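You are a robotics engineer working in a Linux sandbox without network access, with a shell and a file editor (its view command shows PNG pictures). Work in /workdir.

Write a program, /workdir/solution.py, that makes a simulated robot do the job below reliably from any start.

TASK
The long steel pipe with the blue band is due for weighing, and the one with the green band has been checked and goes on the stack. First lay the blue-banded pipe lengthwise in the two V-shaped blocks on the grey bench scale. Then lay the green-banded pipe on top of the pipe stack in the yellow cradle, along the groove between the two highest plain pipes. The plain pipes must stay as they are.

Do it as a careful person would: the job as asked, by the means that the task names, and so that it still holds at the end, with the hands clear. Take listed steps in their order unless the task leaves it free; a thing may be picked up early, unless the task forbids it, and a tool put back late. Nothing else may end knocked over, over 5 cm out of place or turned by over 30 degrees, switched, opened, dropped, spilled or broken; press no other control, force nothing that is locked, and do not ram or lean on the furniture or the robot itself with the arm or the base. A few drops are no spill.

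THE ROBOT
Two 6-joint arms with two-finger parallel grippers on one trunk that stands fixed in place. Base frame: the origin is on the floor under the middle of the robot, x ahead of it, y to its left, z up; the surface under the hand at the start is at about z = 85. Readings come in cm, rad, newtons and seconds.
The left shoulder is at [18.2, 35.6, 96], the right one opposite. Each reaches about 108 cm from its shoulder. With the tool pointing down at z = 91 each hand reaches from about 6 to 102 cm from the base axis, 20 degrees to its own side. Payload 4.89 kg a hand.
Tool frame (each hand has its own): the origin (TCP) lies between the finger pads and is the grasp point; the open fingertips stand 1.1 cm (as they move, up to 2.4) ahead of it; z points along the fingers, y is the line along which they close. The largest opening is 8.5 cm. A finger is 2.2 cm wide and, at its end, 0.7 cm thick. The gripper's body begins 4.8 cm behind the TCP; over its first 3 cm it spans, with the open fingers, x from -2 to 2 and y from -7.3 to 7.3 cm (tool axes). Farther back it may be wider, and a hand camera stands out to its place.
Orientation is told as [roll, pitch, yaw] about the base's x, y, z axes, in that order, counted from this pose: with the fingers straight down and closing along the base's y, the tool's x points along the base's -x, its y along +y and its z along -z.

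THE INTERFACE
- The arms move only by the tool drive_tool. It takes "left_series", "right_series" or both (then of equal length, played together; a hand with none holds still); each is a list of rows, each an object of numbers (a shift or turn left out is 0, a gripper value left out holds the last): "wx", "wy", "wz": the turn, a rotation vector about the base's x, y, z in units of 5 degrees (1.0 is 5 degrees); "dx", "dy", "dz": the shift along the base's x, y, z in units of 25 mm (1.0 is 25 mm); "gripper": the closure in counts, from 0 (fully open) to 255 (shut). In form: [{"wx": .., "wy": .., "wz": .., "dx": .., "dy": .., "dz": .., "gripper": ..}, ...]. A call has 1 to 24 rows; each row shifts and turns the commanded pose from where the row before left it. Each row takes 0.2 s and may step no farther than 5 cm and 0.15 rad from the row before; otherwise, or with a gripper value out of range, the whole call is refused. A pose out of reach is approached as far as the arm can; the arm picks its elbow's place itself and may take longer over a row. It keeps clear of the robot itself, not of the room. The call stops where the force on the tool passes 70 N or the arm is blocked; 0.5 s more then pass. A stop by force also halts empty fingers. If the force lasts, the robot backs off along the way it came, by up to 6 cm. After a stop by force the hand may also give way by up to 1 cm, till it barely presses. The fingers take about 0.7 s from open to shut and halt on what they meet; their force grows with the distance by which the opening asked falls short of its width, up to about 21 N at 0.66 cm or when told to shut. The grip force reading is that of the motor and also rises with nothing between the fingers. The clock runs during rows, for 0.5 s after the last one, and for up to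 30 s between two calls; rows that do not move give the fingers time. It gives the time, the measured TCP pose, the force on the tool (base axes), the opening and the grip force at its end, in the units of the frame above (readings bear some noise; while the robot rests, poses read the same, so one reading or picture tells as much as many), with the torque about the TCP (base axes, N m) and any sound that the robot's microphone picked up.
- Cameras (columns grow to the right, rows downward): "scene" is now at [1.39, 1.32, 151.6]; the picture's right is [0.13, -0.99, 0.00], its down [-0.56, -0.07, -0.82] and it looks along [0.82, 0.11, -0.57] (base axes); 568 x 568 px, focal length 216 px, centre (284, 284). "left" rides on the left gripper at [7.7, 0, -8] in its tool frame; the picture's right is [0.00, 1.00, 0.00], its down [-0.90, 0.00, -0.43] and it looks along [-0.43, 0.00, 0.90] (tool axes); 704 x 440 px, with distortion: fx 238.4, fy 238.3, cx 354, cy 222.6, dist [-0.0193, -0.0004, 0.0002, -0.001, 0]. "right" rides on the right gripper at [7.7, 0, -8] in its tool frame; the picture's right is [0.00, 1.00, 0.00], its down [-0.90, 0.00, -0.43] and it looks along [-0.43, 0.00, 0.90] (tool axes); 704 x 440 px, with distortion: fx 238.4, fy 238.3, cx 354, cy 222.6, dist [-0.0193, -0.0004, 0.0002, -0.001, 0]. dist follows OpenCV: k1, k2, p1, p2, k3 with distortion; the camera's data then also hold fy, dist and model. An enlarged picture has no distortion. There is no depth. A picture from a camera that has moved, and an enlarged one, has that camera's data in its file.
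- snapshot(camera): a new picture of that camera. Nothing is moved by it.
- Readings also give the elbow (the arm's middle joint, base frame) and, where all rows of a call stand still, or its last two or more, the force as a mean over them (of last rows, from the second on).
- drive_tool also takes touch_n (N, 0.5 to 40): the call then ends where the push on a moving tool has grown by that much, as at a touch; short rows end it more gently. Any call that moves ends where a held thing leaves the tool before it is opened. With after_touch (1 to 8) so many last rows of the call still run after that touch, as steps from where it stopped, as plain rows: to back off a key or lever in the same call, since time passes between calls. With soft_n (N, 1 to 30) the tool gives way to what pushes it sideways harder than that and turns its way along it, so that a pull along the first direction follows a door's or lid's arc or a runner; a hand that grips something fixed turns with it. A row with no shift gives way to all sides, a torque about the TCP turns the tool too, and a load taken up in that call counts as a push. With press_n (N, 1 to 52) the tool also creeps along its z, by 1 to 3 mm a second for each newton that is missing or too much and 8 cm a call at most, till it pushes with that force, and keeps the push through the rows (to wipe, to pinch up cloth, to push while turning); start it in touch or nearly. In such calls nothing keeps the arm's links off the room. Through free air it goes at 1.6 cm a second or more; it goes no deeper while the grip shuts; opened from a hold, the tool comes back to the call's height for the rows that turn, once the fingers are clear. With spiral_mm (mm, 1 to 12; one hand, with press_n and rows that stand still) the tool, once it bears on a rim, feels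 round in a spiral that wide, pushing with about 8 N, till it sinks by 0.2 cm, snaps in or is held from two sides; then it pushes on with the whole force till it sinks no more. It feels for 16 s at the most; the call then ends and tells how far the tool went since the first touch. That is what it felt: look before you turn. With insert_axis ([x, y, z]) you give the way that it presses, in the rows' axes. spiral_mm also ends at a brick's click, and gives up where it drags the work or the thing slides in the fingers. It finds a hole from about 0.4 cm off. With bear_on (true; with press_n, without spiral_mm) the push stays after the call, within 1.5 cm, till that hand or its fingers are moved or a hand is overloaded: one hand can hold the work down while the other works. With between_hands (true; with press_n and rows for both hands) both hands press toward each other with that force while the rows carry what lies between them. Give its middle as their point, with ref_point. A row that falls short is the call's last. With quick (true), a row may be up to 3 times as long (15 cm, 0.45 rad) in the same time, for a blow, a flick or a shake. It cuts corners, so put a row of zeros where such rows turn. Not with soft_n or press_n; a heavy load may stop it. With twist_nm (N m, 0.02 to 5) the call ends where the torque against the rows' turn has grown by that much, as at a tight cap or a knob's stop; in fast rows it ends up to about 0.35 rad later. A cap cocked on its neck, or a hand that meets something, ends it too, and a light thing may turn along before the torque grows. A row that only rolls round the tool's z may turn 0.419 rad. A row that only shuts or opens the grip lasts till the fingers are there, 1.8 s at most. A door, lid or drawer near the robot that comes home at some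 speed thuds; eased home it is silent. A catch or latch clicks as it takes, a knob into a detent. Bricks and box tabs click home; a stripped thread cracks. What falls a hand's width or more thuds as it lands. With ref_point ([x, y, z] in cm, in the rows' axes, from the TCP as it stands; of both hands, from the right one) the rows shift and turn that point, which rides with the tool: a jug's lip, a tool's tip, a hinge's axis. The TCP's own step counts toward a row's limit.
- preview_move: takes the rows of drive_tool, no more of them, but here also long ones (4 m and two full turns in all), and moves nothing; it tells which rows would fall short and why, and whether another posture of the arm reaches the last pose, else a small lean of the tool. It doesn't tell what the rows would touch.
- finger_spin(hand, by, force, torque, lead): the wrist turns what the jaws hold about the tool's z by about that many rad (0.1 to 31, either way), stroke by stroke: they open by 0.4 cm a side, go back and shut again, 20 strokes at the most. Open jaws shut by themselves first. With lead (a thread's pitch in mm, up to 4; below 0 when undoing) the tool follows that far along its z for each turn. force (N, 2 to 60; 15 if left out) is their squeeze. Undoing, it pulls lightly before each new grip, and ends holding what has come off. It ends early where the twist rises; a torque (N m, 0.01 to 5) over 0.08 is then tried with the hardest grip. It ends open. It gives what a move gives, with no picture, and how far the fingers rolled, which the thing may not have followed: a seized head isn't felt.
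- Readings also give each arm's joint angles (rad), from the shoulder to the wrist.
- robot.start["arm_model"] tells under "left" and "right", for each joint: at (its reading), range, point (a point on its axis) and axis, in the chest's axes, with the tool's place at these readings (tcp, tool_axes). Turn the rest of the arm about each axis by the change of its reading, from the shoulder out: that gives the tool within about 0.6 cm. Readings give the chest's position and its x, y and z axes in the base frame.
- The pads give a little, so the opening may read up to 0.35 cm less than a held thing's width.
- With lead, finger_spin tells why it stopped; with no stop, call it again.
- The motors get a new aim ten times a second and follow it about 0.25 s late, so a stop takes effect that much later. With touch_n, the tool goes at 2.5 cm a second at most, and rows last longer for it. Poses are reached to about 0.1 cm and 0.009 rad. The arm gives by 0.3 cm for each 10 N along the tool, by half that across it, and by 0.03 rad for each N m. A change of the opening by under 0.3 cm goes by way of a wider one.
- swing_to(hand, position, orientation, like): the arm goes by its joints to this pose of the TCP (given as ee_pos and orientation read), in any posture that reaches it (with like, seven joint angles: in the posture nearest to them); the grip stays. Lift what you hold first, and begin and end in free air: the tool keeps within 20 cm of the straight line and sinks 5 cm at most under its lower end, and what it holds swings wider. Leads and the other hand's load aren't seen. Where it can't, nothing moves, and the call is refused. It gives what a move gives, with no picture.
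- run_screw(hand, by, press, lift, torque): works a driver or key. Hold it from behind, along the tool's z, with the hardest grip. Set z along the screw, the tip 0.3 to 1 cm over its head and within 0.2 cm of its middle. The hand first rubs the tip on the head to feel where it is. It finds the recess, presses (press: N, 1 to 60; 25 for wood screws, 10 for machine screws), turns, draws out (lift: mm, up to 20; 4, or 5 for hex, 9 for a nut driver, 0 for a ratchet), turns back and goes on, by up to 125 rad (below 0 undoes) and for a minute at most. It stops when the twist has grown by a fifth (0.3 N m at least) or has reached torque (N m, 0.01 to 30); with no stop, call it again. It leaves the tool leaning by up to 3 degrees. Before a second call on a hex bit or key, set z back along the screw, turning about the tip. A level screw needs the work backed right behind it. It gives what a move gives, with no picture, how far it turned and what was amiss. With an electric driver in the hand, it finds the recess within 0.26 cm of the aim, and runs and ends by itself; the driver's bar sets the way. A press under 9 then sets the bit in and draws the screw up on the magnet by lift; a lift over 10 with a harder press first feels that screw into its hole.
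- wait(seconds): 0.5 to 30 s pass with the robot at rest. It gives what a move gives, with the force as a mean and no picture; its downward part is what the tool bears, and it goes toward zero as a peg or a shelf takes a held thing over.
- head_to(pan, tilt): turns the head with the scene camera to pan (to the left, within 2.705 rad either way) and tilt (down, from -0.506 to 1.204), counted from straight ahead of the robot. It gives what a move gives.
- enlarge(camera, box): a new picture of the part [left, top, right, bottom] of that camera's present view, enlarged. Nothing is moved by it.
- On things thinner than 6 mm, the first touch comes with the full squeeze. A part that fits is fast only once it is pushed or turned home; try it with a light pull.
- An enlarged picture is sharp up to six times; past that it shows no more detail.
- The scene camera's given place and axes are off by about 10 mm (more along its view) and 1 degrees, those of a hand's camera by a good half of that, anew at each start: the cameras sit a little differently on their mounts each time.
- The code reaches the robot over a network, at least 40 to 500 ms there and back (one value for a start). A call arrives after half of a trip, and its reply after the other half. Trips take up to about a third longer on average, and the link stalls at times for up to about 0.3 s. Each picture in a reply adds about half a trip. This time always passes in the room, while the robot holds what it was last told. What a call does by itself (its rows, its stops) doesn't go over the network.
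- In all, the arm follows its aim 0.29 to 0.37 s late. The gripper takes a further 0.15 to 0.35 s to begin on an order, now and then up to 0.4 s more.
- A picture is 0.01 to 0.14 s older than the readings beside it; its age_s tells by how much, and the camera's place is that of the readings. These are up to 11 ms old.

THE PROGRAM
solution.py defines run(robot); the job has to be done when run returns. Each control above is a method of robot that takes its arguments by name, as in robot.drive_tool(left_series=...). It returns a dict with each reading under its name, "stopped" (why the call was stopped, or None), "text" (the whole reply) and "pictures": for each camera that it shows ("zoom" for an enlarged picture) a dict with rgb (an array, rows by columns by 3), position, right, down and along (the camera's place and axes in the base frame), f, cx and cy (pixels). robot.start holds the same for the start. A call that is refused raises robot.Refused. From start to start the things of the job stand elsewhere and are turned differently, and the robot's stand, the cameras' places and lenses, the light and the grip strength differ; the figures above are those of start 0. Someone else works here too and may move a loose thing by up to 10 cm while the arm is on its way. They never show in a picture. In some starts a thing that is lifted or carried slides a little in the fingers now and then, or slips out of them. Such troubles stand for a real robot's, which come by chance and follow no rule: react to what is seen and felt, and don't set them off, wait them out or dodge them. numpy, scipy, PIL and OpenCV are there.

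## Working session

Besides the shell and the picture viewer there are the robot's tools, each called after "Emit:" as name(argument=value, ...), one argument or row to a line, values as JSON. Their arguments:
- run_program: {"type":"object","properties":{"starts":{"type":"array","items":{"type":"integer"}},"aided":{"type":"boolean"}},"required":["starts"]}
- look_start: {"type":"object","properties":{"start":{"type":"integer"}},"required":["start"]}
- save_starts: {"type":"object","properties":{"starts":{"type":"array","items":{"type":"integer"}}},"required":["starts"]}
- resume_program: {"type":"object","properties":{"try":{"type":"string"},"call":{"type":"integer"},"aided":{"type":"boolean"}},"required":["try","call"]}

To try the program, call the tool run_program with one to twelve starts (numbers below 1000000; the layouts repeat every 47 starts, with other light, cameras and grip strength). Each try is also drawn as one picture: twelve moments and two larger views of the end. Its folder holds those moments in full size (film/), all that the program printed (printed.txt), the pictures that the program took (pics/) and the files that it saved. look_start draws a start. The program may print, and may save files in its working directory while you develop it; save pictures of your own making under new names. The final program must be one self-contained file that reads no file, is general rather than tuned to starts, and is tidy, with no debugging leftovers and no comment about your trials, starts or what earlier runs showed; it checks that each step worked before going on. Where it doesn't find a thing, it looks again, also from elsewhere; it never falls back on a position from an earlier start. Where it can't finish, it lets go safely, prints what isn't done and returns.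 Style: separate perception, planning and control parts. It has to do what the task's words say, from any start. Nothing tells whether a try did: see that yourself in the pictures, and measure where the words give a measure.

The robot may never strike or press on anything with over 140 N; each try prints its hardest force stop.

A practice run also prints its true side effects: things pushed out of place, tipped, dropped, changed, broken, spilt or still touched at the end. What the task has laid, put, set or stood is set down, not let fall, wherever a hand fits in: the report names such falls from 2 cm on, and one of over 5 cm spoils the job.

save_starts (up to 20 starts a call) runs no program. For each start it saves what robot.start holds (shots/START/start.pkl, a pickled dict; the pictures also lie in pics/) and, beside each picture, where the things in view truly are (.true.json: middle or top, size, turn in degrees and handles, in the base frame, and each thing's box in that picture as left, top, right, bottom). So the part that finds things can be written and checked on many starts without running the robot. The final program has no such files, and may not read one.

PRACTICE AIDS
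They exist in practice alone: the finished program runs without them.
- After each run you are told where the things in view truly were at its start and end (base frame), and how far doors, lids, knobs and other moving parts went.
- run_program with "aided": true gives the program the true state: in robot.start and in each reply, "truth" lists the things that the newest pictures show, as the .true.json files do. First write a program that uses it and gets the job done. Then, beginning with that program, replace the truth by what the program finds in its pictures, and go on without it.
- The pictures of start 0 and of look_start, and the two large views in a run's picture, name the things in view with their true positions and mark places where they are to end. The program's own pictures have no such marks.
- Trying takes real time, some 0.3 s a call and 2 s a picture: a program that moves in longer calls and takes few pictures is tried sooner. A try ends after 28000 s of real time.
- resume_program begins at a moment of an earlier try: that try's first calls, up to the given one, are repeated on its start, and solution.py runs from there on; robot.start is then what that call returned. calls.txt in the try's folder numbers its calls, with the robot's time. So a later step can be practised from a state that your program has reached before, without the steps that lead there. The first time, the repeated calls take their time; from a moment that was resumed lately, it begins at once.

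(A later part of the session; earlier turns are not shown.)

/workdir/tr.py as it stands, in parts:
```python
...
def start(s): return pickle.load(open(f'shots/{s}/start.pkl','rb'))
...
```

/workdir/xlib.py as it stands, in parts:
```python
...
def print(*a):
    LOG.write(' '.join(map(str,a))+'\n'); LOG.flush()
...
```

```bash
cd /workdir; cat src/60_body.py; cat src/35_route.py
```

```text
# ======================================================================================
# Control
# ======================================================================================

class Body:
    """The robot's readings and its plain moves."""

    def __init__(self, robot):
        self.robot, self.state = robot, robot.start
        self.arms = {hand: Arm(hand, robot.start) for hand in HANDS}

    def read(self, hand, name):
        return np.array(self.state[f"{hand}_{name}"], float)

    def pose(self, hand):
        return self.read(hand, "ee_pos"), Rotation.from_euler("xyz", self.read(hand, "orientation")).as_matrix() @ TOOL_DOWN

    def joints(self, hand):
        return np.delete(self.read(hand, "joint angles"), 2)

    def force(self, hand):
        return self.read(hand, "force")

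    def spheres(self, hand):
        return self.arms[hand].place(self.joints(hand))[2]

    def send(self, steps, gripper=None, **options):
        """Plays, for each hand, rows of shift and turn; tells whether all of them ran in full."""
        for first in range(0, len(next(iter(steps.values()))), 24):
            series = {}
            for hand, rows in steps.items():
                units = rows[first:first + 24] / ([2.5] * 3 + [5 * DEG] * 3)
                series[f"{hand}_series"] = [dict(zip(("dx", "dy", "dz", "wx", "wy", "wz"), row)) for row in units.tolist()]
                if gripper is not None:
                    series[f"{hand}_series"][0]["gripper"] = gripper
            try:
                self.state = self.robot.drive_tool(**series, **options)
            except self.robot.Refused as refusal:
                raise Trouble(f"a move was refused ({refusal})") from refusal
            trace(self, steps, gripper, options)
            if self.state["stopped"] or "out of reach" in self.state["text"]:
                return False
        return True

    def nudge(self, shifts=None, turns=None, count=2, rest=0, **options):
        """Shifts and turns hands in a few equal rows, then rests for some more."""
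        shifts, turns, none = shifts or {}, turns or {}, np.zeros(3)
        share = np.r_[np.full(count, 1 / count), np.zeros(rest)][:, None]
        return self.send({hand: share * np.r_[shifts.get(hand, none), turns.get(hand, none)]
                          for hand in {**shifts, **turns}}, **options)

    def follow(self, poses_at, speed, spin, rest=0, **options):
        """Runs along poses_at(progress), from 0 to 1, with a soft start and end, at cm and rad a row."""
        def rows(progress):
            return {hand: np.c_[np.diff(points, axis=0), rotation_vector(axes[1:] @ np.swapaxes(axes[:-1], 1, 2))]
                    for hand, (points, axes) in poses_at(progress).items()}

        fine = np.linspace(0, 1, 201)
        effort = np.max([np.maximum(norm(r[:, :3]) / speed, norm(r[:, 3:]) / spin) for r in rows(fine).values()], axis=0)
        spent = np.r_[0, np.cumsum(effort + 1e-9)]
        count = int(np.ceil(spent[-1])) + 2
        pace = np.r_[np.minimum(np.minimum(np.arange(1, count + 1), np.arange(count, 0, -1)), 3), np.zeros(rest)]
        return self.send(rows(np.interp(np.r_[0, np.cumsum(pace)] / pace.sum() * spent[-1], spent, fine)), **options)

    def go_straight(self, goals, speed=3.0, **options):
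        """Takes hands along straight lines to (point, axes)."""
        starts = {hand: self.pose(hand) for hand in goals}

        def poses_at(progress):
            poses = {}
            for hand, (point, axes) in starts.items():
                turns = Rotation.from_rotvec(scaled(progress, rotation_vector(goals[hand][1] @ axes.T)))
                poses[hand] = point + scaled(progress, goals[hand][0] - point), turns.as_matrix() @ axes
            return poses

        return self.follow(poses_at, speed, 0.1, **options)

    def travel(self, room, goal):
        """Takes arms round what is in the room to the given joint angles."""
        route = plan_route(self.arms, room, {hand: self.joints(hand) for hand in HANDS}, goal)
        if route is None:
            raise Trouble("there is no free way for the arms")

        def poses_at(progress):
            return {hand: self.arms[hand].place(vector(*(np.interp(progress, np.linspace(0, 1, 4), column)
                                                         for column in corners.T)))[:2]
                    for hand, corners in route.items()}

        if not self.follow(poses_at, 4.2, 0.125, rest=2):
            raise Trouble("an arm was stopped on its way")


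def shortfall(value, wanted):
    return np.maximum(wanted - value, 0)


def polyline(corners, count):
    """Count samples on each leg of a path whose corners lie along the last axis but one."""
    steps = (np.arange(1, count + 1) / count)[:, None]
    legs = [corners[..., i, None, :] * (1 - steps) + corners[..., i + 1, None, :] * steps
            for i in range(corners.shape[-2] - 1)]
    return np.concatenate([corners[..., :1, :]] + legs, axis=-2)


def plan_route(arms, room, now, goal):
    """Corners of a free path in joint space, for both arms; those without a goal stay."""
    movers = list(goal)
    ends = {hand: (now[hand], goal.get(hand, now[hand])) for hand in HANDS}
    span = np.array([0.7, 0.9, 0.8, 0.8, 0.4, 0.8] * len(movers))

    def corners(detours):
        paths = {}
        for hand, (first, last) in ends.items():
            bulge = detours[:, 6 * movers.index(hand):][:, :6] if hand in goal else 0 * detours[:, :6]
            low, high = arms[hand].low + [0, 0, 0.3, 0, 3.4, 0], arms[hand].high - [0, 0, 0.1, 0, 0.3, 0]
            vias = [np.clip(first + t * (last - first) + bulge, np.minimum(low, first), high) for t in (0.2, 0.8)]
            paths[hand] = np.stack(np.broadcast_arrays(first, *vias, last), axis=-2)
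        return paths

    def crowding(detours):
        spheres = {hand: arms[hand].place(polyline(path, 8))[2] for hand, path in corners(detours).items()}
        checks = [(gap_between(*spheres.values()), 2.0)]
        checks += [(gaps, 3.0) for hand in movers for gaps in room.arm_gaps(spheres[hand])]
        return sum(shortfall(gaps, np.minimum(margin, gaps[:, [0, -1]].min(-1) - 0.2)[:, None]).max(-1)
                   for gaps, margin in checks)

    detour = np.zeros(len(span))
    if crowding(detour[None])[0] > 0:
        detour, _ = minimise(lambda rows: 5 * crowding(rows) + norm(rows), -span, span, size=40, rounds=20)
        if crowding(detour[None])[0] > 0.5:
            return None
    return {hand: path[0] for hand, path in corners(detour[None]).items() if hand in goal}


def plan_look(arm, room, joints, other, target, direction, distance, yaws=None):
    """Joint angles at which the hand camera sees the target from about that way and distance.

    With yaws, the picture's upward side faces about one of them.
    """
    def poses(rows):
        sway_x, sway_y, yaw, stretch = rows.T
        sight = unit(direction + vector(sway_x, sway_y, 0))
        side = unit(np.cross(heading(yaw), sight))
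        axes = np.stack([np.cross(side, sight), side, sight], axis=-1) @ turn(1, CLEAR_SIGHT)
        camera = target - scaled(distance * stretch, sight)
        return camera, sight, arm.solve(camera - axes @ CAMERA_PLACE, axes)

    def cost(rows):
        camera, sight, (angles, slack) = poses(rows)
        spheres = arm.place(angles)[2]
        offset = other - camera[:, None]
        depth = np.clip(dot(offset, sight[:, None]), 0, distance)
        in_sight = shortfall(norm(offset - depth[..., None] * sight[:, None]) - Arm.RADII, 0.45 * depth).max(-1)
        faults = shortfall(slack, 2) + shortfall(room.arm_gaps(spheres).min(0), 4) + shortfall(gap_between(spheres, other), 3)
        askew = 0 if yaws is None else np.abs(wrap(rows[:, 2, None] - np.array(yaws))).min(-1)
        return (20 * faults + 0.2 * in_sight + 12 * dot(rows[:, :2], rows[:, :2]) + 8 * (rows[:, 3] - 1) ** 2
                + askew ** 2 + 0.1 * np.abs(angles - joints).max(-1))

    best, least = minimise(cost, [-1.2, -1.2, -np.pi, 0.8], [1.2, 1.2, np.pi, 1.9], size=50, rounds=30)
    return poses(best[None])[2][0][0] if least < 25 else None
```

```bash
cd /workdir; cat src/80_job.py src/70_eyes.py; cat mk.sh dev.py
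```

```text
# ======================================================================================
# The job
# ======================================================================================

def seat_in(pipe, line):
    """How far a pipe lies short of a line's centre, if it lies in that line."""
    ends = (pipe.line(np.array([-12.0, 12.0])) - line.centre) @ line.frame()
    return -ends[:, 0].mean() if (np.abs(ends) < [30, 1.4, 1.9]).all() else None


def rested(pipe, lines):
    """The pipe at the exact height of the level rest it is seen to lie on: one of some lines, or the bench."""
    heights = [line.centre[2] for line in lines if seat_in(pipe, line) is not None]
    if np.abs(pipe.line(np.array([-12.0, 12.0]))[:, 2] - BENCH_Z - PIPE_RADIUS).max() < 1.0:
        heights.append(BENCH_Z + PIPE_RADIUS)
    return Pipe(np.r_[pipe.centre[:2], heights[0]], unit(pipe.axis * [1, 1, 0])) if heights else pipe


class Job:
    def __init__(self, robot):
        self.body = Body(robot)
        self.eyes = Eyes(self.body)
        self.scale = self.gauge = self.cradle = None
        self.pipes = {"blue": None, "green": None}
        self.lost = None

    def room(self, without=None):
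        if None in (self.scale, self.gauge, self.cradle):
            return Eyes.BLIND_ROOM
        pipes = [pipe for colour, pipe in self.pipes.items() if colour != without]
        return furnish(self.scale, self.gauge, self.cradle).changed(pipes=pipes)

    def groove(self):
        return Pipe(self.cradle.world([0, 0, GROOVE_Z]), heading(self.cradle.yaw))

    def in_gauge(self):
        return Pipe(self.gauge.world([2, 0, GAUGE_Z]), heading(self.gauge.yaw))

    def vees(self):
        """The blue pipe's place: the middle of the V-blocks, or as near to it as things beyond the scale allow."""
        shorts = np.arange(0, 7.1, 0.25)
        poses = Pipe(self.scale.world(vector(-shorts, 0, VEE_Z)), np.tile(heading(self.scale.yaw), (len(shorts), 1)))
        free = Room(gauge=self.room().parts["gauge"]).pipe_gaps(poses).min(-1) > 0.5
        return Pipe(poses.centre[np.argmax(free)], poses.axis[0])

    def spot(self, x=47.0):
        return np.array([x, (self.gauge.origin[1] + self.cradle.origin[1]) / 2 - 3, BENCH_Z + PIPE_RADIUS])

    def find_fixtures(self):
        """Surveys the bench, from new places each time, till no fixture is missing; gives the last views."""
        for shift, distance in (((0, 0, 0), 46), ((-16, -10, 0), 50), ((10, 0, 0), 55)):
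            views = self.eyes.survey(Eyes.BLIND_ROOM, shift, distance)
            self.scale = self.scale or SCALE_LOOKS.find(views["right"], (35, 115), (-80, -10))
            self.gauge = self.gauge or GAUGE_LOOKS.find(views["right"], (55, 105), (-55, 5))
            self.cradle = self.cradle or CRADLE_LOOKS.find(views["left"], (55, 105), (15, 75))
            report(self)
            if None not in (self.scale, self.gauge, self.cradle):
                return views
        raise Trouble("the scale, the gauge or the cradle was not found")

    def find_all(self):
        views = self.find_fixtures()
        for colour, hand, likely in (("blue", "left", self.groove()), ("green", "right", self.in_gauge())):
            self.pipes[colour] = find_pipe(views[hand], colour, likely) or self.search(colour, likely)
            report(self, colour)
        return True

    def search(self, colour, likely):
        """Looks for a pipe from high up: first where it is likely to be, then over the rest of the bench."""
        other, views = self.pipes["blue" if colour == "green" else "green"], []
        room = self.room(colour).changed(unknown=BASE.boxes([(35, 110, -70, 60, 80, 108)]))
        for x, y in (likely.centre[:2], likely.centre[:2], (52, 0), (60, -45), (62, 42), (85, -10), (85, -50), (38, -25)):
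            views += self.eyes.look(room, np.array([x, y, 92.0]), np.pi / 4 * len(views), 48)
            pipe = find_pipe(views, colour, likely, other)
            log('SEARCH', len(views), pipe and pipe.centre)
            if pipe is not None:
                return pipe
        raise Trouble(f"the {colour} pipe was not found")

    def see_pipe(self, colour):
        """Looks at a pipe from near by, and again if it proves to lie elsewhere."""
        other = self.pipes["blue" if colour == "green" else "green"]
        for attempt in range(3):
            likely = self.pipes[colour]
            if self.lost == colour:
                likely = self.pipes[colour] = self.search(colour, likely)
            views = self.eyes.look(self.room(), likely.centre, course_of(likely)[3] + 0.3 * attempt, 34 + 3 * attempt)
            pipe = find_pipe(views, colour, likely, other)
            self.pipes[colour], self.lost = (likely, colour) if pipe is None else (pipe, None)
            report(self, colour)
            if pipe is not None and norm(pipe.centre - likely.centre) < 8:
                self.pipes[colour] = rested(pipe, [self.groove(), self.in_gauge(), self.vees()])
                return self.pipes[colour]
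        raise Trouble(f"the {colour} pipe was not found")

    def see_scale(self):
        for _ in range(2):
            if self.scale is None:
                self.find_fixtures()
            x, y, _ = self.scale.origin
            views = self.eyes.look(self.room(), self.scale.world([-2, -6, 90]), self.scale.yaw)
            self.scale = SCALE_LOOKS.find(views, (x - 14, x + 14), (y - 14, y + 14))
            report(self, 'scale')
            if self.scale is not None:
                return
        raise Trouble("the scale was not found")

    def perform(self, colour, move):
        log_move(colour, move)
        if not move.possible():
            raise Trouble(f"the arms cannot get at the {colour} pipe")
        hold, arms = Hold(self.body, move), self.body.arms
        goal = {hand: arms[hand].solve(*pose)[0] for hand, pose in hold.standoff().items()}
        self.body.travel(self.room(), {**dict.fromkeys(HANDS, Eyes.PARKED), **goal})
        try:
            hold.take()
            if len(move.grips) == 2:
                hold.carry()
            else:
                hold.slide()
        except Trouble:
            self.lost = colour
            hold.put_down()
            raise
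        finally:
            self.pipes[colour] = pipe_on(hold.course)
            hold.leave()

    def plan_carry(self, colour, *berths, keep_free=()):
        """A carry into the first berth that will do; a pipe that points at the robot is tried both ways round."""
        pipe = self.pipes[colour].facing([self.pipes[colour].centre[1] / 40, 1, 0])
        room = self.room(colour).changed(free=keep_free)
        axes = [pipe.axis] if abs(pipe.axis[1]) > 0.5 or abs(pipe.centre[1]) > 18 else [pipe.axis, -pipe.axis]
        return first_sound(plan_carry(self.body.arms, room, Pipe(pipe.centre, axis), berth) for berth in berths for axis in axes)

    def slide(self, colour, hand, corners, **options):
        self.perform(colour, plan_slide(self.body.arms, self.room(colour), hand, np.array(corners), **options))

    def slide_in_line(self, colour, hand, line, short, to_short):
        self.slide(colour, hand, [course_of(Pipe(line.at(-s), line.axis)) for s in (short, to_short)])

    def on_bench(self, colour):
        pipe = self.pipes[colour]
        return pipe.centre[2] < BENCH_Z + PIPE_RADIUS + 1 and abs(pipe.axis[1]) > 0.7 and abs(pipe.centre[1] - self.spot()[1]) < 18

    def green_in_way(self):
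        vees = self.vees()
        places = Pipe(np.array([vees.centre, vees.at(-8), self.spot()]), np.array([vees.axis, vees.axis, LEFT]))
        return Room(green=[self.pipes["green"]]).pipe_gaps(places).min() < 4

    def lay_on_bench(self, colour, spot, keep_free=()):
        """Carries a pipe to the bench; one beyond the gauge that only the right hand reaches is first brought nearer."""
        pipe, move = self.pipes[colour], self.plan_carry(colour, bench_berth(spot), keep_free=keep_free)
        if not move.easy() and pipe.centre[2] < BENCH_Z + PIPE_RADIUS + 1 and self.gauge.local(pipe.centre)[1] < -6:
            swing = plan_swing(self.body.arms, self.room(colour), pipe.facing(LEFT - AHEAD), self.gauge)
            move = first_sound([move, swing])
        self.perform(colour, move)

    def park_green(self):
        """Lays the green pipe on the bench, beyond the blue one's spot."""
        self.see_pipe("green")
        self.lay_on_bench("green", self.spot(self.cradle.origin[0] - 3), [] if self.on_bench("blue") else [Pipe(self.spot(), LEFT)])
        self.see_pipe("green")

    def advance_blue(self):
        """Does the next step with the blue pipe; True once it lies in the V-blocks."""
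        if self.lost == "green" or self.green_in_way() and not self.on_bench("green"):
            self.park_green()
        if self.lost == "blue":
            self.see_pipe("blue")
        if self.pipes["blue"].centre[1] < 25:
            self.see_scale()
        pipe, vees = self.see_pipe("blue"), self.vees()
        in_vees, in_groove = seat_in(pipe, vees), seat_in(pipe, self.groove())
        near_vee = (self.scale.world([NEAR_VEE, 0, VEE_Z]) - pipe.centre) @ pipe.facing(vees.axis).frame()
        if in_vees is not None and abs(in_vees) < 1.2:
            return True
        if in_vees is not None and abs(in_vees) < 10:
            self.slide_in_line("blue", "right", vees, in_vees, 0)
        elif norm(near_vee[1:]) < 1.5 and 0 < near_vee[0] < PIPE_HALF and abs(pipe.axis @ vees.axis) > 0.9:
            self.slide("blue", "right", plan_ramp(pipe.facing(vees.axis), self.scale, vees), stations=(-19, -14), best_station=-18)
        elif in_groove is not None and in_groove < OVERHANG - 2:
            self.slide_in_line("blue", "left", self.groove(), in_groove, OVERHANG)
        elif self.on_bench("blue"):
            move = self.plan_carry("blue", vee_berth(self.scale), ramp_berth(self.scale))
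            if move.easy():
                self.perform("blue", move)
            elif self.on_bench("green"):
                self.lay_on_bench("blue", self.spot())
            else:
                self.park_green()
        else:
            self.lay_on_bench("blue", self.spot())
        return False

    def advance_green(self):
        """Does the next step with the green pipe; True once it lies on the stack."""
        in_groove = seat_in(self.see_pipe("green"), self.groove())
        if in_groove is not None and abs(in_groove) < 1.2:
            return True
        if in_groove is not None:
            self.slide_in_line("green", "left", self.groove(), in_groove, 0)
        else:
            move = self.plan_carry("green", groove_berth(self.cradle)) if self.on_bench("green") else None
            if move and move.easy():
                self.perform("green", move)
            else:
                self.lay_on_bench("green", self.spot())
        return False

    def repeat(self, step):
        """Does a step again and again till it reports its aim reached; gives up after some troubles."""
        troubles = 0
        for _ in range(18):
            try:
                if step():
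                    return
            except Trouble as trouble:
                log('TROUBLE', trouble)
                troubles += 1
                if troubles > 4:
                    raise
                print(f"Looking again: {trouble}.")
        raise Trouble("the steps did not lead to the end")

    def rest(self):
        try:
            self.body.travel(self.room(), dict.fromkeys(HANDS, Eyes.PARKED))
        except Trouble as trouble:
            print(f"The arms stay where they are: {trouble}.")


def run(robot):
    job = Job(robot)
    steps = [(job.find_all, "neither pipe has been laid"),
             (job.advance_blue, "the blue pipe is not on the scale and the green one is not on the stack"),
             (job.advance_green, "the green pipe is not on the stack"),
             (job.advance_blue, "the blue pipe was not seen to lie on the scale at the end")]
    for step, undone in steps:
        try:
            job.repeat(step)
        except Trouble as trouble:
            print(f"Not done: {undone}, because {trouble}.")
            break
    else:
        print("Done: the blue pipe lies in the scale's V-blocks and the green one on the stack.")
    job.rest()


class Eyes:
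    """Takes the hand cameras to where they see things, and finds the things."""

    PARKED = np.array([-0.9, -0.3, 1.5, 1.2, 1.571, -0.9])
    BLIND_ROOM = Room(trunk=BASE.boxes(TRUNK_BOXES), bench=BASE.boxes(BENCH_BOXES + [(45, 130, -90, 90, 80, 116)]))
    SURVEY_TARGETS = {"left": (68, 36, 97), "right": (70, -38, 88)}
    SURVEY_WAYS = [((0.75, 0, -1), 0), ((0.1, 0.55, -1), 1.4), ((-0.1, 0, -1), 0), ((0.1, -0.55, -1), -1.4)]

    def __init__(self, body):
        self.body = body
        self.mounts = dict.fromkeys(HANDS, np.zeros(6))

    def snap(self, hand):
        picture = self.body.robot.snapshot(camera=hand)["pictures"][hand]
        links = len(Arm.LINK_RADII)
        spheres = [self.body.spheres(arm)[:links if arm == hand else None] for arm in HANDS]
        keep(hand, picture, spheres)
        return View(picture, spheres).correct(self.mounts[hand])

    def aim(self, room, hand, goal, target, direction, distance, yaws):
        """Joint angles for a look, given where the other arm is or is going."""
        other = HANDS[hand == "left"]
        spheres = self.body.arms[other].place(goal.get(other, self.body.joints(other)))[2]
        return plan_look(self.body.arms[hand], room, self.body.joints(hand), spheres,
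                         np.array(target, float), unit(np.array(direction, float)), distance, yaws)

    def survey(self, room, shift=(0, 0, 0), distance=46):
        """Views of each half of the bench from four sides; they also tell how the cameras sit."""
        views = {hand: [] for hand in HANDS}
        for direction, yaw in self.SURVEY_WAYS:
            goal = {}
            for hand in reversed(HANDS):
                mirror = self.body.arms[hand].mirror
                joints = self.aim(room, hand, goal, self.SURVEY_TARGETS[hand] + mirror * shift,
                                  mirror * direction, distance, [mirror[1] * yaw])
                goal.update({} if joints is None else {hand: joints})
            self.body.travel(room, goal)
            for hand in goal:
                views[hand].append(self.snap(hand))
        for hand in HANDS:
            if not self.mounts[hand].any():
                mount, spots = find_mount(views[hand])
                self.mounts[hand] = mount * (spots > 30)
                log('mount', hand, mount[:3], mount[3:] / DEG, spots)
            for view in views[hand]:
                view.correct(self.mounts[hand])
        return views

    def look(self, room, target, yaw, distance=34):
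        """Two views, from either side, of something that lies along that yaw."""
        hand = "left" if target[1] > 22 else "right"
        goal, views = {HANDS[hand == "left"]: self.PARKED}, []
        for side in (0.4, -0.4):
            joints = self.aim(room, hand, goal, target, side * heading(yaw + np.pi / 2) + 0.1 * AHEAD - UP,
                              distance, [yaw + np.pi / 2, yaw - np.pi / 2])
            if joints is not None:
                self.body.travel(room, {**goal, hand: joints})
                goal = {}
                views.append(self.snap(hand))
        return views
#!/bin/bash
cat src/[0-9]*.py dev.py $1 > solution.py

import pickle, time as _time
_LOG=open('log.txt','w'); _KEEP=[]; _T={}; _B=[None]
def log(*a):
    _LOG.write(' '.join(str(np.round(v,2).tolist()) if isinstance(v,(np.ndarray,float,np.floating)) else str(v) for v in a)+'\n'); _LOG.flush()
def _truth(state):
    for t in state.get('truth',[]): _T[t['name']]=t
def trace(body,steps,gripper,options):
    import inspect
    s=body.state; _truth(s); _B[0]=body
    names=[f.function for f in inspect.stack()[2:6] if f.function not in('nudge','follow','send','perform','advance_blue','advance_green')]
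    if 'travel' in names and not s['stopped'] and 'out of reach' not in s['text']: return
    parts=[]
    for h in steps:
        p,ax=body.pose(h); parts.append('%s %s F%s T%.1f o%.2f'%(h[0].upper(),' '.join('%.1f'%v for v in p),np.round(body.force(h)).astype(int).tolist(),body.read(h,'wrist_torque')@ax[:,2],body.read(h,'opening')))
    near=[t for n,t in _T.items() if 'marked' in n]; p=body.pose(list(steps)[0])[0]
    near=min(near,key=lambda t:norm(np.array(t['centre'])-p)) if near else None
    log('  %.0f'%s['time'],'/'.join(names[:2]),*parts,'|',near and near['centre'],(s['stopped'] or '')[:70],'OOR' if 'out of reach' in s['text'] else '')
def keep(hand,picture,spheres):
    p=dict(picture); p['rgb']=cv2.imencode('.png',p['rgb'])[1]
    pickle.dump((hand,p,spheres,dict(_T),_B[0].state['time']),open('view%03d.pkl'%len(_KEEP),'wb')); _KEEP.append(0)
def report(job,what=None):
    for c,p in job.pipes.items():
        t=_T.get(c+'-marked steel pipe')
        if what==c: log('SEE v%d'%len(_KEEP),c,np.array([x[-2:] for x in find_pipe.last]).round(1),*(('NONE',) if job.lost==c else (p.centre,course_of(p)[3:5]/DEG,'err',t and p.centre-t['centre'])))
    for n in('scale','gauge','cradle'):
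        f=getattr(job,n)
        if what in(None,n): log('SEE v%d'%len(_KEEP),n,*(('NONE',) if f is None else (f.origin[:2],f.yaw/DEG)),_T.get('scale cradle',{}).get('top') if n=='scale' else '')
def log_move(colour,m):
    f,u=search.last
    log('MOVE',colour,'f%.2f u%.1f'%(m.faults,u[0]),*['%s s%.0f l%.0f p%.0f f%d t%d'%(h[0],g.station,g.lean/DEG,g.pitch/DEG,g.flip>0,g.twist>0) for h,g in m.grips.items()],'goal',m.corners[-1]/[1,1,1,DEG,DEG,DEG],'z',m.corners[:,2])
```

```bash
cd /workdir; cat src/10_head.py src/30_arm.py src/38_site.py
```

```text
"""Lays the blue-banded pipe in the scale's V-blocks, then the green-banded one on the stack.

A pipe is too heavy for a plain pinch. Each hand therefore shuts its jaws on it from above and
turns them about the tool axis until they jam, as a pipe wrench does; the two hands turn opposite
ways, so that their torques cancel. On its way each pipe is set down on the bench once to change
the grip, and where only one arm reaches, that arm slides it along its rest.

Lengths are in cm, angles in rad, forces in N and torques in N m, all in the base frame.
"""
from dataclasses import astuple, dataclass

import cv2
import numpy as np
from scipy.optimize import least_squares
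from scipy.spatial.transform import Rotation

HANDS = ("left", "right")
AHEAD, LEFT, UP = np.eye(3)
TOOL_DOWN = np.diag([-1.0, 1.0, -1.0])
DEG = np.pi / 180

CAMERA_PLACE = np.array([7.7, 0.0, -8.0])
CLEAR_SIGHT = 14 * DEG

BENCH_Z = 85.0
PIPE_RADIUS, PIPE_HALF, PIPE_WEIGHT = 3.8, 21.75, 47.0
BAND_STATION = 17.7
STACK_FACE = [(0, side * 3.85 * row, 110.9 - 6.57 * row) for row in (1, 2, 3) for side in (-1, 1)]


class Trouble(Exception):
    """A step did not work; the job looks again and starts it anew."""


# ======================================================================================
# Geometry
# ======================================================================================

def dot(a, b):
    return np.sum(a * b, axis=-1)


def norm(a):
    return np.sqrt(dot(a, a))


def unit(a):
    return a / norm(a)[..., None]


def vector(*parts):
    return np.stack(np.broadcast_arrays(*parts), axis=-1).astype(float)


def scaled(amount, direction):
    return np.asarray(amount)[..., None] * direction


def apply(rotation, point):
    return dot(rotation, np.asarray(point)[..., None, :])


def turn(axis, angle):
    """Rotation matrices about the coordinate axis 0, 1 or 2."""
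    angle = np.asarray(angle, float)
    i, j = (axis + 1) % 3, (axis + 2) % 3
    matrix = np.zeros(angle.shape + (3, 3))
    matrix[..., axis, axis] = 1
    matrix[..., i, i] = matrix[..., j, j] = np.cos(angle)
    matrix[..., j, i] = np.sin(angle)
    matrix[..., i, j] = -np.sin(angle)
    return matrix


def rotation_vector(matrix):
    return Rotation.from_matrix(matrix).as_rotvec()


def wrap(angle):
    return (angle + np.pi) % (2 * np.pi) - np.pi


def ramp(value, zero, one):
    return np.clip((value - zero) / (one - zero), 0, 1)


def heading(yaw, rise=0.0):
    return vector(np.cos(yaw) * np.cos(rise), np.sin(yaw) * np.cos(rise), np.sin(rise))


def grid(*spans):
    return vector(*np.meshgrid(*spans, indexing="ij")).reshape(-1, len(spans))


@dataclass
class Pipe:
    """One pipe pose, or an array of them. A station is a distance from the centre along the axis."""
    centre: np.ndarray
    axis: np.ndarray

    def at(self, station):
        return self.centre + scaled(station, self.axis)

    def line(self, stations):
        return self.centre[..., None, :] + scaled(stations, self.axis[..., None, :])

    def frame(self):
        side = unit(np.cross(UP, self.axis))
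        return np.stack([self.axis, side, np.cross(self.axis, side)], axis=-1)

    def extent(self):
        return self.centre, self.frame(), np.array([PIPE_HALF, PIPE_RADIUS, PIPE_RADIUS])

    def facing(self, direction):
        return Pipe(self.centre, self.axis if self.axis @ direction >= 0 else -self.axis)


@dataclass
class Frame:
    """Where a fixture stands on the bench, and how it is turned."""
    origin: np.ndarray
    yaw: float

    def world(self, points):
        return self.origin + np.asarray(points, float) @ turn(2, self.yaw).T

    def local(self, points):
        return (points - self.origin) @ turn(2, self.yaw)

    def boxes(self, extents):
        return [Box(self, *np.reshape(extent, (3, 2)).T) for extent in extents]


@dataclass
class Box:
    frame: Frame
    low: np.ndarray
    high: np.ndarray

    def extent(self):
        return self.frame.world((self.low + self.high) / 2), turn(2, self.frame.yaw), (self.high - self.low) / 2


def minimise(cost, low, high, size=120, rounds=100, seed=0):
    """Differential evolution on a cost that takes one candidate a row."""
    rng = np.random.default_rng(seed)
    low, high = np.array(low, float), np.array(high, float)
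    pool = rng.uniform(low, high, (6 * size, len(low)))
    costs = cost(pool)
    keep = np.argsort(costs)[:size]
    pool, costs = pool[keep], costs[keep]
    for _ in range(rounds):
        good = pool[np.argsort(costs)[rng.integers(size // 5, size=size)]]
        spread = pool[rng.permutation(size)] - pool[rng.permutation(size)]
        trial = pool + rng.uniform(0.4, 0.9, (size, 1)) * (good - pool + spread)
        trial = np.clip(np.where(rng.random(pool.shape) < 0.85, trial, pool), low, high)
        trial_costs = cost(trial)
        better = trial_costs < costs
        pool[better], costs[better] = trial[better], trial_costs[better]
    return pool[np.argmin(costs)], costs.min()


# ======================================================================================
# Planning: the arms and the room they have
# ======================================================================================

class Arm:
    """Closed-form kinematics of one arm, elbow up, and the spheres that wrap it."""

    UPPER, FORE, SHOULDER_OFFSET, WRIST_OFFSET, WRIST, TOOL = 42.5, 39.2, 13.8, 13.4, 10.0, 24.2
    LINK_RADII = [8.0, 7.0, 6.0, 6.0, 7.0, 6.0, 4.8, 4.8, 4.8, 5.5, 5.5, 6.0, 6.0]
    GRIPPER = np.array([[0, 0, -18.5, 4.5], [0, 0, -13.5, 4.2], [0, 0, -9.0, 3.9], [7.9, 0, -8.6, 2.6],
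                        [0, 5.3, -7.0, 2.2], [0, -5.3, -7.0, 2.2], [0, 5.5, -4.3, 2.0], [0, -5.5, -4.3, 2.0],
                        [0, 4.8, -1.3, 1.2], [0, -4.8, -1.3, 1.2]]
                       + [[x, y, 0.7, 0.45] for x in (-0.7, 0.7) for y in (-4.6, 4.6)])
    RADII = np.r_[LINK_RADII, GRIPPER[:, 3]]
    INNER, OUTER, COARSE = slice(0, 5), slice(11, 19), slice(1, 21)

    def __init__(self, hand, start):
        model = start["arm_model"][hand]
        self.mirror = np.array([1.0, 1.0 if hand == "right" else -1.0, 1.0])
        self.base = (np.array(model["point"][0]) + start["chest position"]) * self.mirror
        self.low, self.high = np.delete(model["range"], 2, axis=0).T

    def solve(self, point, axes):
        """Joint angles for tool poses, and how far (about cm) these lie inside the arm's reach."""
        axes = axes * np.outer(self.mirror, self.mirror)
        x, z = axes[..., 0], axes[..., 2]
        wrist = point * self.mirror - self.TOOL * z - self.base
        radius = np.hypot(wrist[..., 0], wrist[..., 1])
        q1 = np.arctan2(wrist[..., 1], wrist[..., 0]) - np.arcsin(np.minimum(self.WRIST_OFFSET / radius, 1))
        out, side = heading(q1), heading(q1 + np.pi / 2)
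        q5 = np.arccos(np.clip(dot(z, side), -1, 1))
        droop = np.arctan2(-dot(z, out), -z[..., 2])
        link = heading(q1, -droop)
        far, high = dot(wrist - self.WRIST * link, out), (wrist - self.WRIST * link)[..., 2]
        span = np.hypot(far, high)
        bend = np.clip((span ** 2 - self.UPPER ** 2 - self.FORE ** 2) / (2 * self.UPPER * self.FORE), -1, 1)
        q3 = np.arccos(bend)
        q2 = np.arctan2(far, high) - np.arctan2(self.FORE * np.sin(q3), self.UPPER + self.FORE * bend)
        q4 = (q2 + q3 - droop - self.low[3]) % (2 * np.pi) + self.low[3]
        q6 = np.arctan2(-dot(x, np.cross(z, link)), -dot(x, link))
        joints = vector(q1, q2, q3, q4, q5, q6)
        to_stops = np.minimum(joints - self.low, self.high - joints)
        to_stops[..., 2] = self.high[2] - q3
        slack = vector(self.UPPER + self.FORE - span, 15 * to_stops.min(-1),
                       radius - self.WRIST_OFFSET - 4, 15 * (np.sin(q5) - 0.3))
        return joints, slack.min(-1)

    def place(self, joints):
        """Tool point, tool axes and sphere centres at these joint angles."""
        q1, q2, q3, q4, q5, q6 = np.moveaxis(joints, -1, 0)
        side = heading(q1 + np.pi / 2)
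        elbow = self.base + self.UPPER * heading(q1, np.pi / 2 - q2)
        first = elbow + self.FORE * heading(q1, np.pi / 2 - q2 - q3)
        link = heading(q1, q4 - q2 - q3)
        second = first + self.WRIST_OFFSET * side
        third = second + self.WRIST * link
        z = scaled(np.sin(q5), heading(q1, q4 - q2 - q3 - np.pi / 2)) + scaled(np.cos(q5), side)
        x = -scaled(np.cos(q6), link) - scaled(np.sin(q6), np.cross(z, link))
        axes = np.stack([x, np.cross(z, x), z], axis=-1) * np.outer(self.mirror, self.mirror)
        point = (third + self.TOOL * z) * self.mirror
        links = [self.base + 0 * side]
        links += [self.base + self.SHOULDER_OFFSET * side + t * (elbow - self.base) for t in (0, 0.33, 0.67, 1)]
        links += [elbow + t * (first - elbow) for t in (0, 0.25, 0.5, 0.75, 1)]
        links += [(first + second) / 2, second, third]
        gripper = point[..., None, :] + self.GRIPPER[:, :3] @ np.swapaxes(axes, -1, -2)
        return point, axes, np.concatenate([np.stack(links, axis=-2) * self.mirror, gripper], axis=-2)


def gap_between(spheres, others, part=Arm.COARSE, other_part=Arm.COARSE):
    """The least gap between some spheres of one arm and some of another, or of the same one."""
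    a, b = spheres[..., part, :].astype(np.float32), others[..., other_part, :].astype(np.float32)
    squares = dot(a, a)[..., None] + dot(b, b)[..., None, :] - 2 * a @ np.swapaxes(b, -1, -2)
    gaps = np.sqrt(np.maximum(squares, 0)) - np.float32(Arm.RADII[part, None] + Arm.RADII[other_part])
    return gaps.min(axis=(-1, -2))


class Room:
    """What the arms and a carried pipe keep clear of: named lists of boxes and pipes."""

    FAR = 6.0

    def __init__(self, **parts):
        self.parts = parts
        self.things = [thing for part in parts.values() for thing in part if thing is not None]

    def changed(self, **parts):
        return Room(**{**self.parts, **parts})

    def gaps(self, centres, radii):
        """The gap of each sphere to the nearest thing, up to FAR."""
        shape = centres.shape[:-1]
        radii = np.broadcast_to(radii, shape).astype(np.float32).ravel()
        points = np.ascontiguousarray(centres.reshape(-1, 3).T, np.float32)
        low, high = points - radii - self.FAR, points + radii + self.FAR
        gaps = np.full(len(radii), self.FAR, np.float32)
        for thing in self.things:
            middle, axes, half = thing.extent()
            least, most = np.float32([middle - np.abs(axes) @ half, middle + np.abs(axes) @ half])
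            near = np.flatnonzero((low[2] < most[2]) & (low[1] < most[1]) & (high[1] > least[1])
                                  & (low[0] < most[0]) & (high[0] > least[0]))
            local = np.abs(axes.T @ (points[:, near] - middle[:, None]))
            if isinstance(thing, Pipe):
                local, half = np.array([local[0], np.hypot(local[1], local[2])]), half[:2]
            beyond = local - half[:, None]
            distance = np.sqrt((np.maximum(beyond, 0) ** 2).sum(0)) + np.minimum(beyond.max(0), 0)
            gaps[near] = np.minimum(gaps[near], distance - radii[near])
        return gaps.reshape(shape)

    def arm_gaps(self, spheres):
        """The least gaps of an arm to each part of the room, and to itself."""
        to_parts = [Room(part=part).gaps(spheres[..., 2:, :], Arm.RADII[2:]).min(-1) for part in self.parts.values()]
        return np.array(to_parts + [gap_between(spheres, spheres, Arm.INNER, Arm.OUTER)])

    def pipe_gaps(self, pipe):
        """The gaps at points all over a pipe: along its length and round both rims."""
        ring = PIPE_RADIUS * np.roll(heading(np.arange(8) * np.pi / 4), 1, axis=-1)
        points = np.r_[scaled(np.linspace(-18, 18, 13), AHEAD), ring + PIPE_HALF * AHEAD, ring - PIPE_HALF * AHEAD]
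        return self.gaps(pipe.centre[..., None, :] + points @ np.swapaxes(pipe.frame(), -1, -2),
                         np.r_[np.full(13, PIPE_RADIUS), np.zeros(16)])


# ======================================================================================
# Planning: the fixtures, and the places where a pipe can lie
# ======================================================================================

BASE = Frame(np.zeros(3), 0.0)
BRUSH = 0.5  # The bench and the stack may be brushed by a fingertip, so they count as this much lower.
BENCH_BOXES = [(20, 130, -150, 150, 60, BENCH_Z - BRUSH)]
TRUNK_BOXES = [(-6, 3, -3.5, 3.5, 80, 145), (-10, 7, -9, 9, 143, 165)]
SCALE_BOXES = [(-17.3, 13.6, -19.2, 6.2, 80, 90.2), (-11.6, -8.6, -4.2, 4.2, 80, 94.2), (10.7, 13.6, -4.2, 4.2, 80, 94.2)]
GAUGE_BOXES = [
    (-25, 33, -5.3, 5.3, 80, 87), (-24, -11, -1.3, 1.3, 80, 88.5), (-1, 4, -9.6, -5, 80, 89.3),  # bed, rail, key
    (-10.7, -7.3, -4.2, 4.2, 80, 92.6), (16.3, 19.8, -4.2, 4.2, 80, 92.6),  # V-blocks
    (-26.5, -22.2, -4.6, 4.6, 80, 99.5), (25.6, 33, -5.2, 5.2, 80, 101), (25.6, 36, -8, 8, 101, 112),  # anvil, stop, display
    (33.1, 41, -21, -11, 80, 112), (10, 14, 8.5, 15.5, 80, 92.8), (8, 18.5, 18.5, 48.5, 80, 91.3),  # bottle, stamp, caps
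    (-30, 12, -75, -44, 80, 87), (-14, 14, -62, -46, 80, 96), (12, 40, -75, -44, 80, 110)]  # deburring machine
CRADLE_BOXES = [(x - 2.5, x + 2.5, y - 2.3, y + 2.3, 80, 97) for x in (-14, 14) for y in (-17.4, 17.4)]
GROOVE_Z, GAUGE_Z, BED_Z, VEE_Z, NEAR_VEE, OVERHANG = 110.9, 94.4, 87.0, 96.1, -10.1, 13.5


def furnish(scale, gauge, cradle):
    plain = [Pipe(cradle.world(centre) - BRUSH * UP, heading(cradle.yaw)) for centre in STACK_FACE]
    return Room(bench=BASE.boxes(BENCH_BOXES), trunk=BASE.boxes(TRUNK_BOXES), scale=scale.boxes(SCALE_BOXES),
                gauge=gauge.boxes(GAUGE_BOXES), cradle=cradle.boxes(CRADLE_BOXES) + plain)


@dataclass
class Berth:
    """A range of pipe poses to choose from, by three numbers within bounds.

    choose() gives their courses, with the axis pointing from the right hand to the left, and their costs.
    """
    support: str
    bounds: list
    choose: callable


def bench_berth(spot):
    def choose(x, y, yaw):
        cost = 0.003 * (x - spot[0]) ** 2 + 0.002 * (y - spot[1]) ** 2 + 2 * (yaw - np.pi / 2) ** 2
        return vector(x, y, BENCH_Z + PIPE_RADIUS, yaw, 0), cost

    return Berth("bench", [(38, 84), (spot[1] - 15, spot[1] + 15), (55 * DEG, 125 * DEG)], choose)


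def groove_berth(cradle):
    """In the groove, the near end standing out so that the right hand can hold it."""
    def choose(short, *_):
        return vector(*cradle.world(vector(-short, 0, GROOVE_Z)).T, cradle.yaw, 0), 0.04 * (short - OVERHANG) ** 2

    return Berth("cradle", [(0, OVERHANG + 1), (0, 0), (0, 0)], choose)


def vee_berth(scale):
    """In both V-blocks, perhaps a little short of their middle."""
    def choose(short, *_):
        return vector(*scale.world(vector(-short, 0, VEE_Z)).T, scale.yaw + np.pi, 0), 0.2 * short

    return Berth("scale", [(0, 7), (0, 0), (0, 0)], choose)


def ramp_berth(scale):
    """The far part in the near V-block and the near end on the bench."""
    def choose(short, skew, _):
        rise = np.arcsin((VEE_Z + 0.3 - BENCH_Z - PIPE_RADIUS) / (PIPE_HALF + short))
        centre = scale.world([NEAR_VEE, 0, VEE_Z + 0.3]) - scaled(short, heading(scale.yaw + skew, rise))
        return vector(*centre.T, scale.yaw + skew + np.pi, -rise), 0.05 * short + 20 * skew ** 2

    return Berth("scale", [(6, 17), (-15 * DEG, 5 * DEG), (0, 0)], choose)
```

View /workdir/runs/031_start508/film.png

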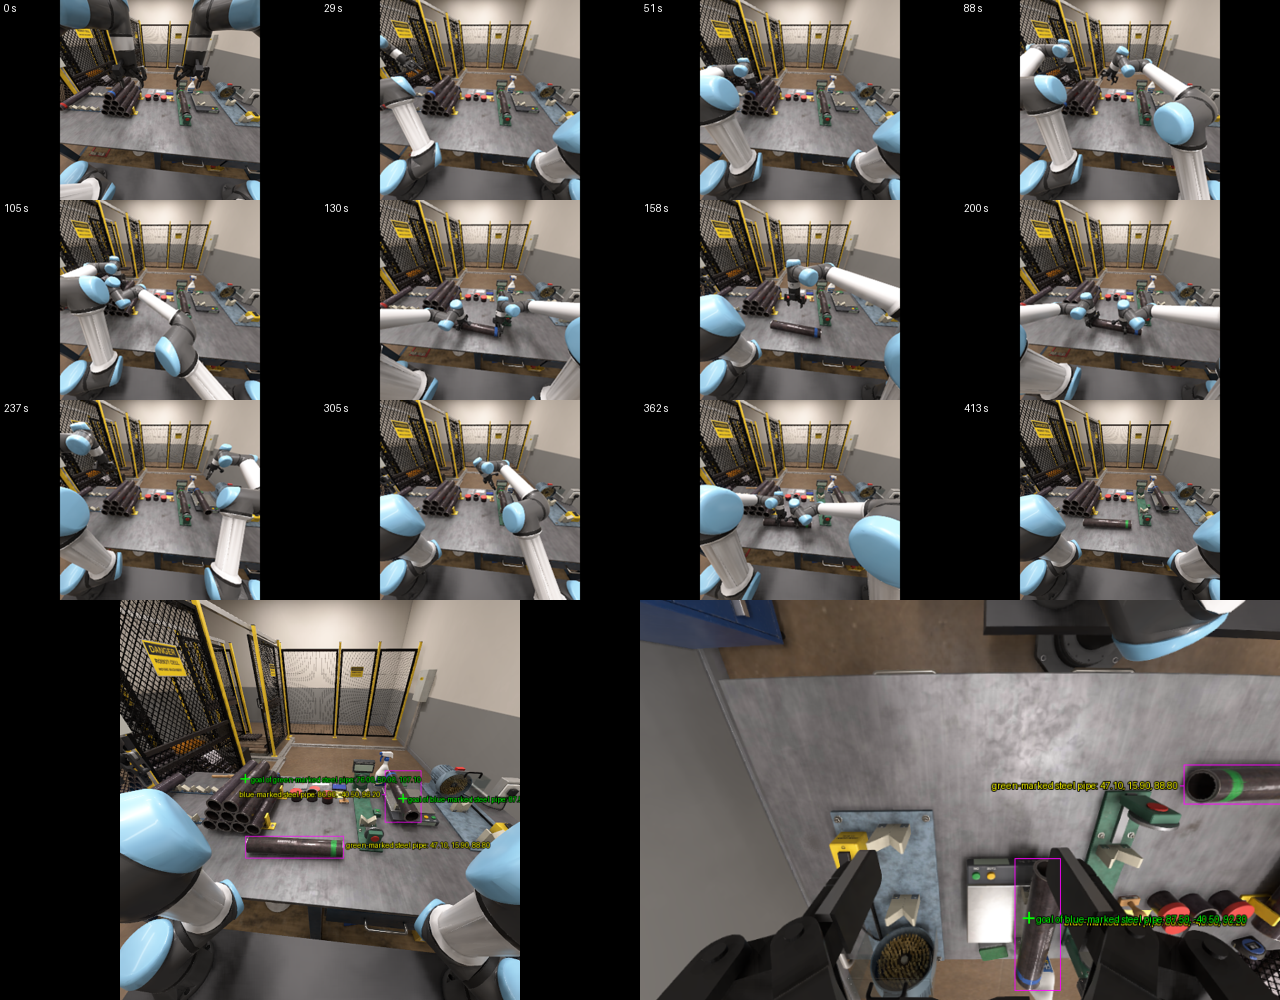

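```bash
cd /workdir; cat > solution.py <<'E'
def run(robot):
    print(robot.start["text"]); print(robot.start["stopped"])
E
```

```text
(no output)
```

Emit:
resume_program(
  try="031_start508",
  call=153,
  aided=true,
)

```text
start 508: the program ran to its end; ended at 385 s after 0 calls; force stops 0; side effects: none; picture: runs/032_start508/film.png
truly, at the start (base frame, cm): blue-marked steel pipe middle [75.8, 50.0, 110.9], turned -90.0 degrees; scale cradle top [87.5, -40.5, 92.3], turned -90.0 degrees; green-marked steel pipe middle [77.9, -20.0, 94.4], turned 90.0 degrees; pipe stack top top [76.0, 50.0, 107.1], turned -90.0 degrees; gauge anvil middle [52.0, -20.0, 93.0], slid to -0.0 (shut 0.0, open 6.2)
truly, at the end (base frame, cm): blue-marked steel pipe middle [86.9, -40.5, 96.2], turned 90.0 degrees; scale cradle top [87.5, -40.5, 92.3], turned -90.0 degrees; green-marked steel pipe middle [47.1, 15.9, 88.8], turned 2.0 degrees; pipe stack top top [76.0, 50.0, 107.1], turned -90.0 degrees; gauge anvil middle [52.0, -20.0, 93.0], slid to -0.0 (shut 0.0, open 6.2)
truly, parts that move: gauge anvil slides from 0 (shut) to 62 (open) mm: -0 at the start, -0 to -0 on the way, -0 at the end; tare key slides from 0 (shut) to 4 (open) mm: -0 at the start, -0 to -0 on the way, -0 at the end; scale power key slides from 0 (shut) to 4 (open) mm: -0 at the start, -0 to -0 on the way, -0 at the end; gauge power key slides from 0 (shut) to 4 (open) mm: -0 at the start, -0 to -0 on the way, -0 at the end; deburrer hood turns from 0 (shut) to 100 (open) degrees: -0 at the start, -0 to -0 on the way, -0 at the end; left bench drawer slides from 0 (shut) to 340 (open) mm: 0 at the start, 0 to 0 on the way, 0 at the end; degreaser spray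 trigger turns from 0 (shut) to 20 (open) degrees: -0 at the start, -0 to -0 on the way, -0 at the end; wire wheel turns from 0 (shut) to 360 (open) degrees: 0 at the start, 0 to 0 on the way, 0 at the end
time: 385.1
left_ee_pos: [37.64, 60.3, 126.61]
left_orientation: [-0.002, -0.002, -0.005]
left_force: [0.5, -0.2, 0.4]
left_wrist_torque: [-0.02, -0.03, 0.01]
left_opening: 8.54
left_finger_force: 0.1
left_joint angles: [-0.901, -0.298, 0.0, 1.499, 1.201, 1.569, -0.906]
left_elbow: [-1.27, 31.71, 136.58]
right_ee_pos: [36.33, 16.47, 109.07]
right_orientation: [0.04, 0.538, -3.044]
right_force: [0.2, 0.3, -0.1]
right_wrist_torque: [-0.04, 0.0, 0.02]
right_opening: 8.5
right_finger_force: 0.0
right_joint angles: [1.051, 0.284, 0.0, 1.541, 2.124, 2.028, -2.246]
right_elbow: [11.34, -31.21, 136.49]
right hand out of reach, approached as far as the arm can: row 6 (row 6: the arm would meet the other arm; short by 0.7 cm and 0.017 rad)
right joints allow a turn about the tool's z of: [5.236, -0.698]
chest position: [-0.02, -0.01, 96.02]
chest axes: [[1.0, 0.0, 0.0001], [0.0, 1.0, 0.0001], [-0.0001, -0.0001, 1.0]]
head pan, tilt: [0.106, 0.637]
None
```

```bash
cd /workdir; cp clean_029.py solution.py
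```

```text
(no output)
```

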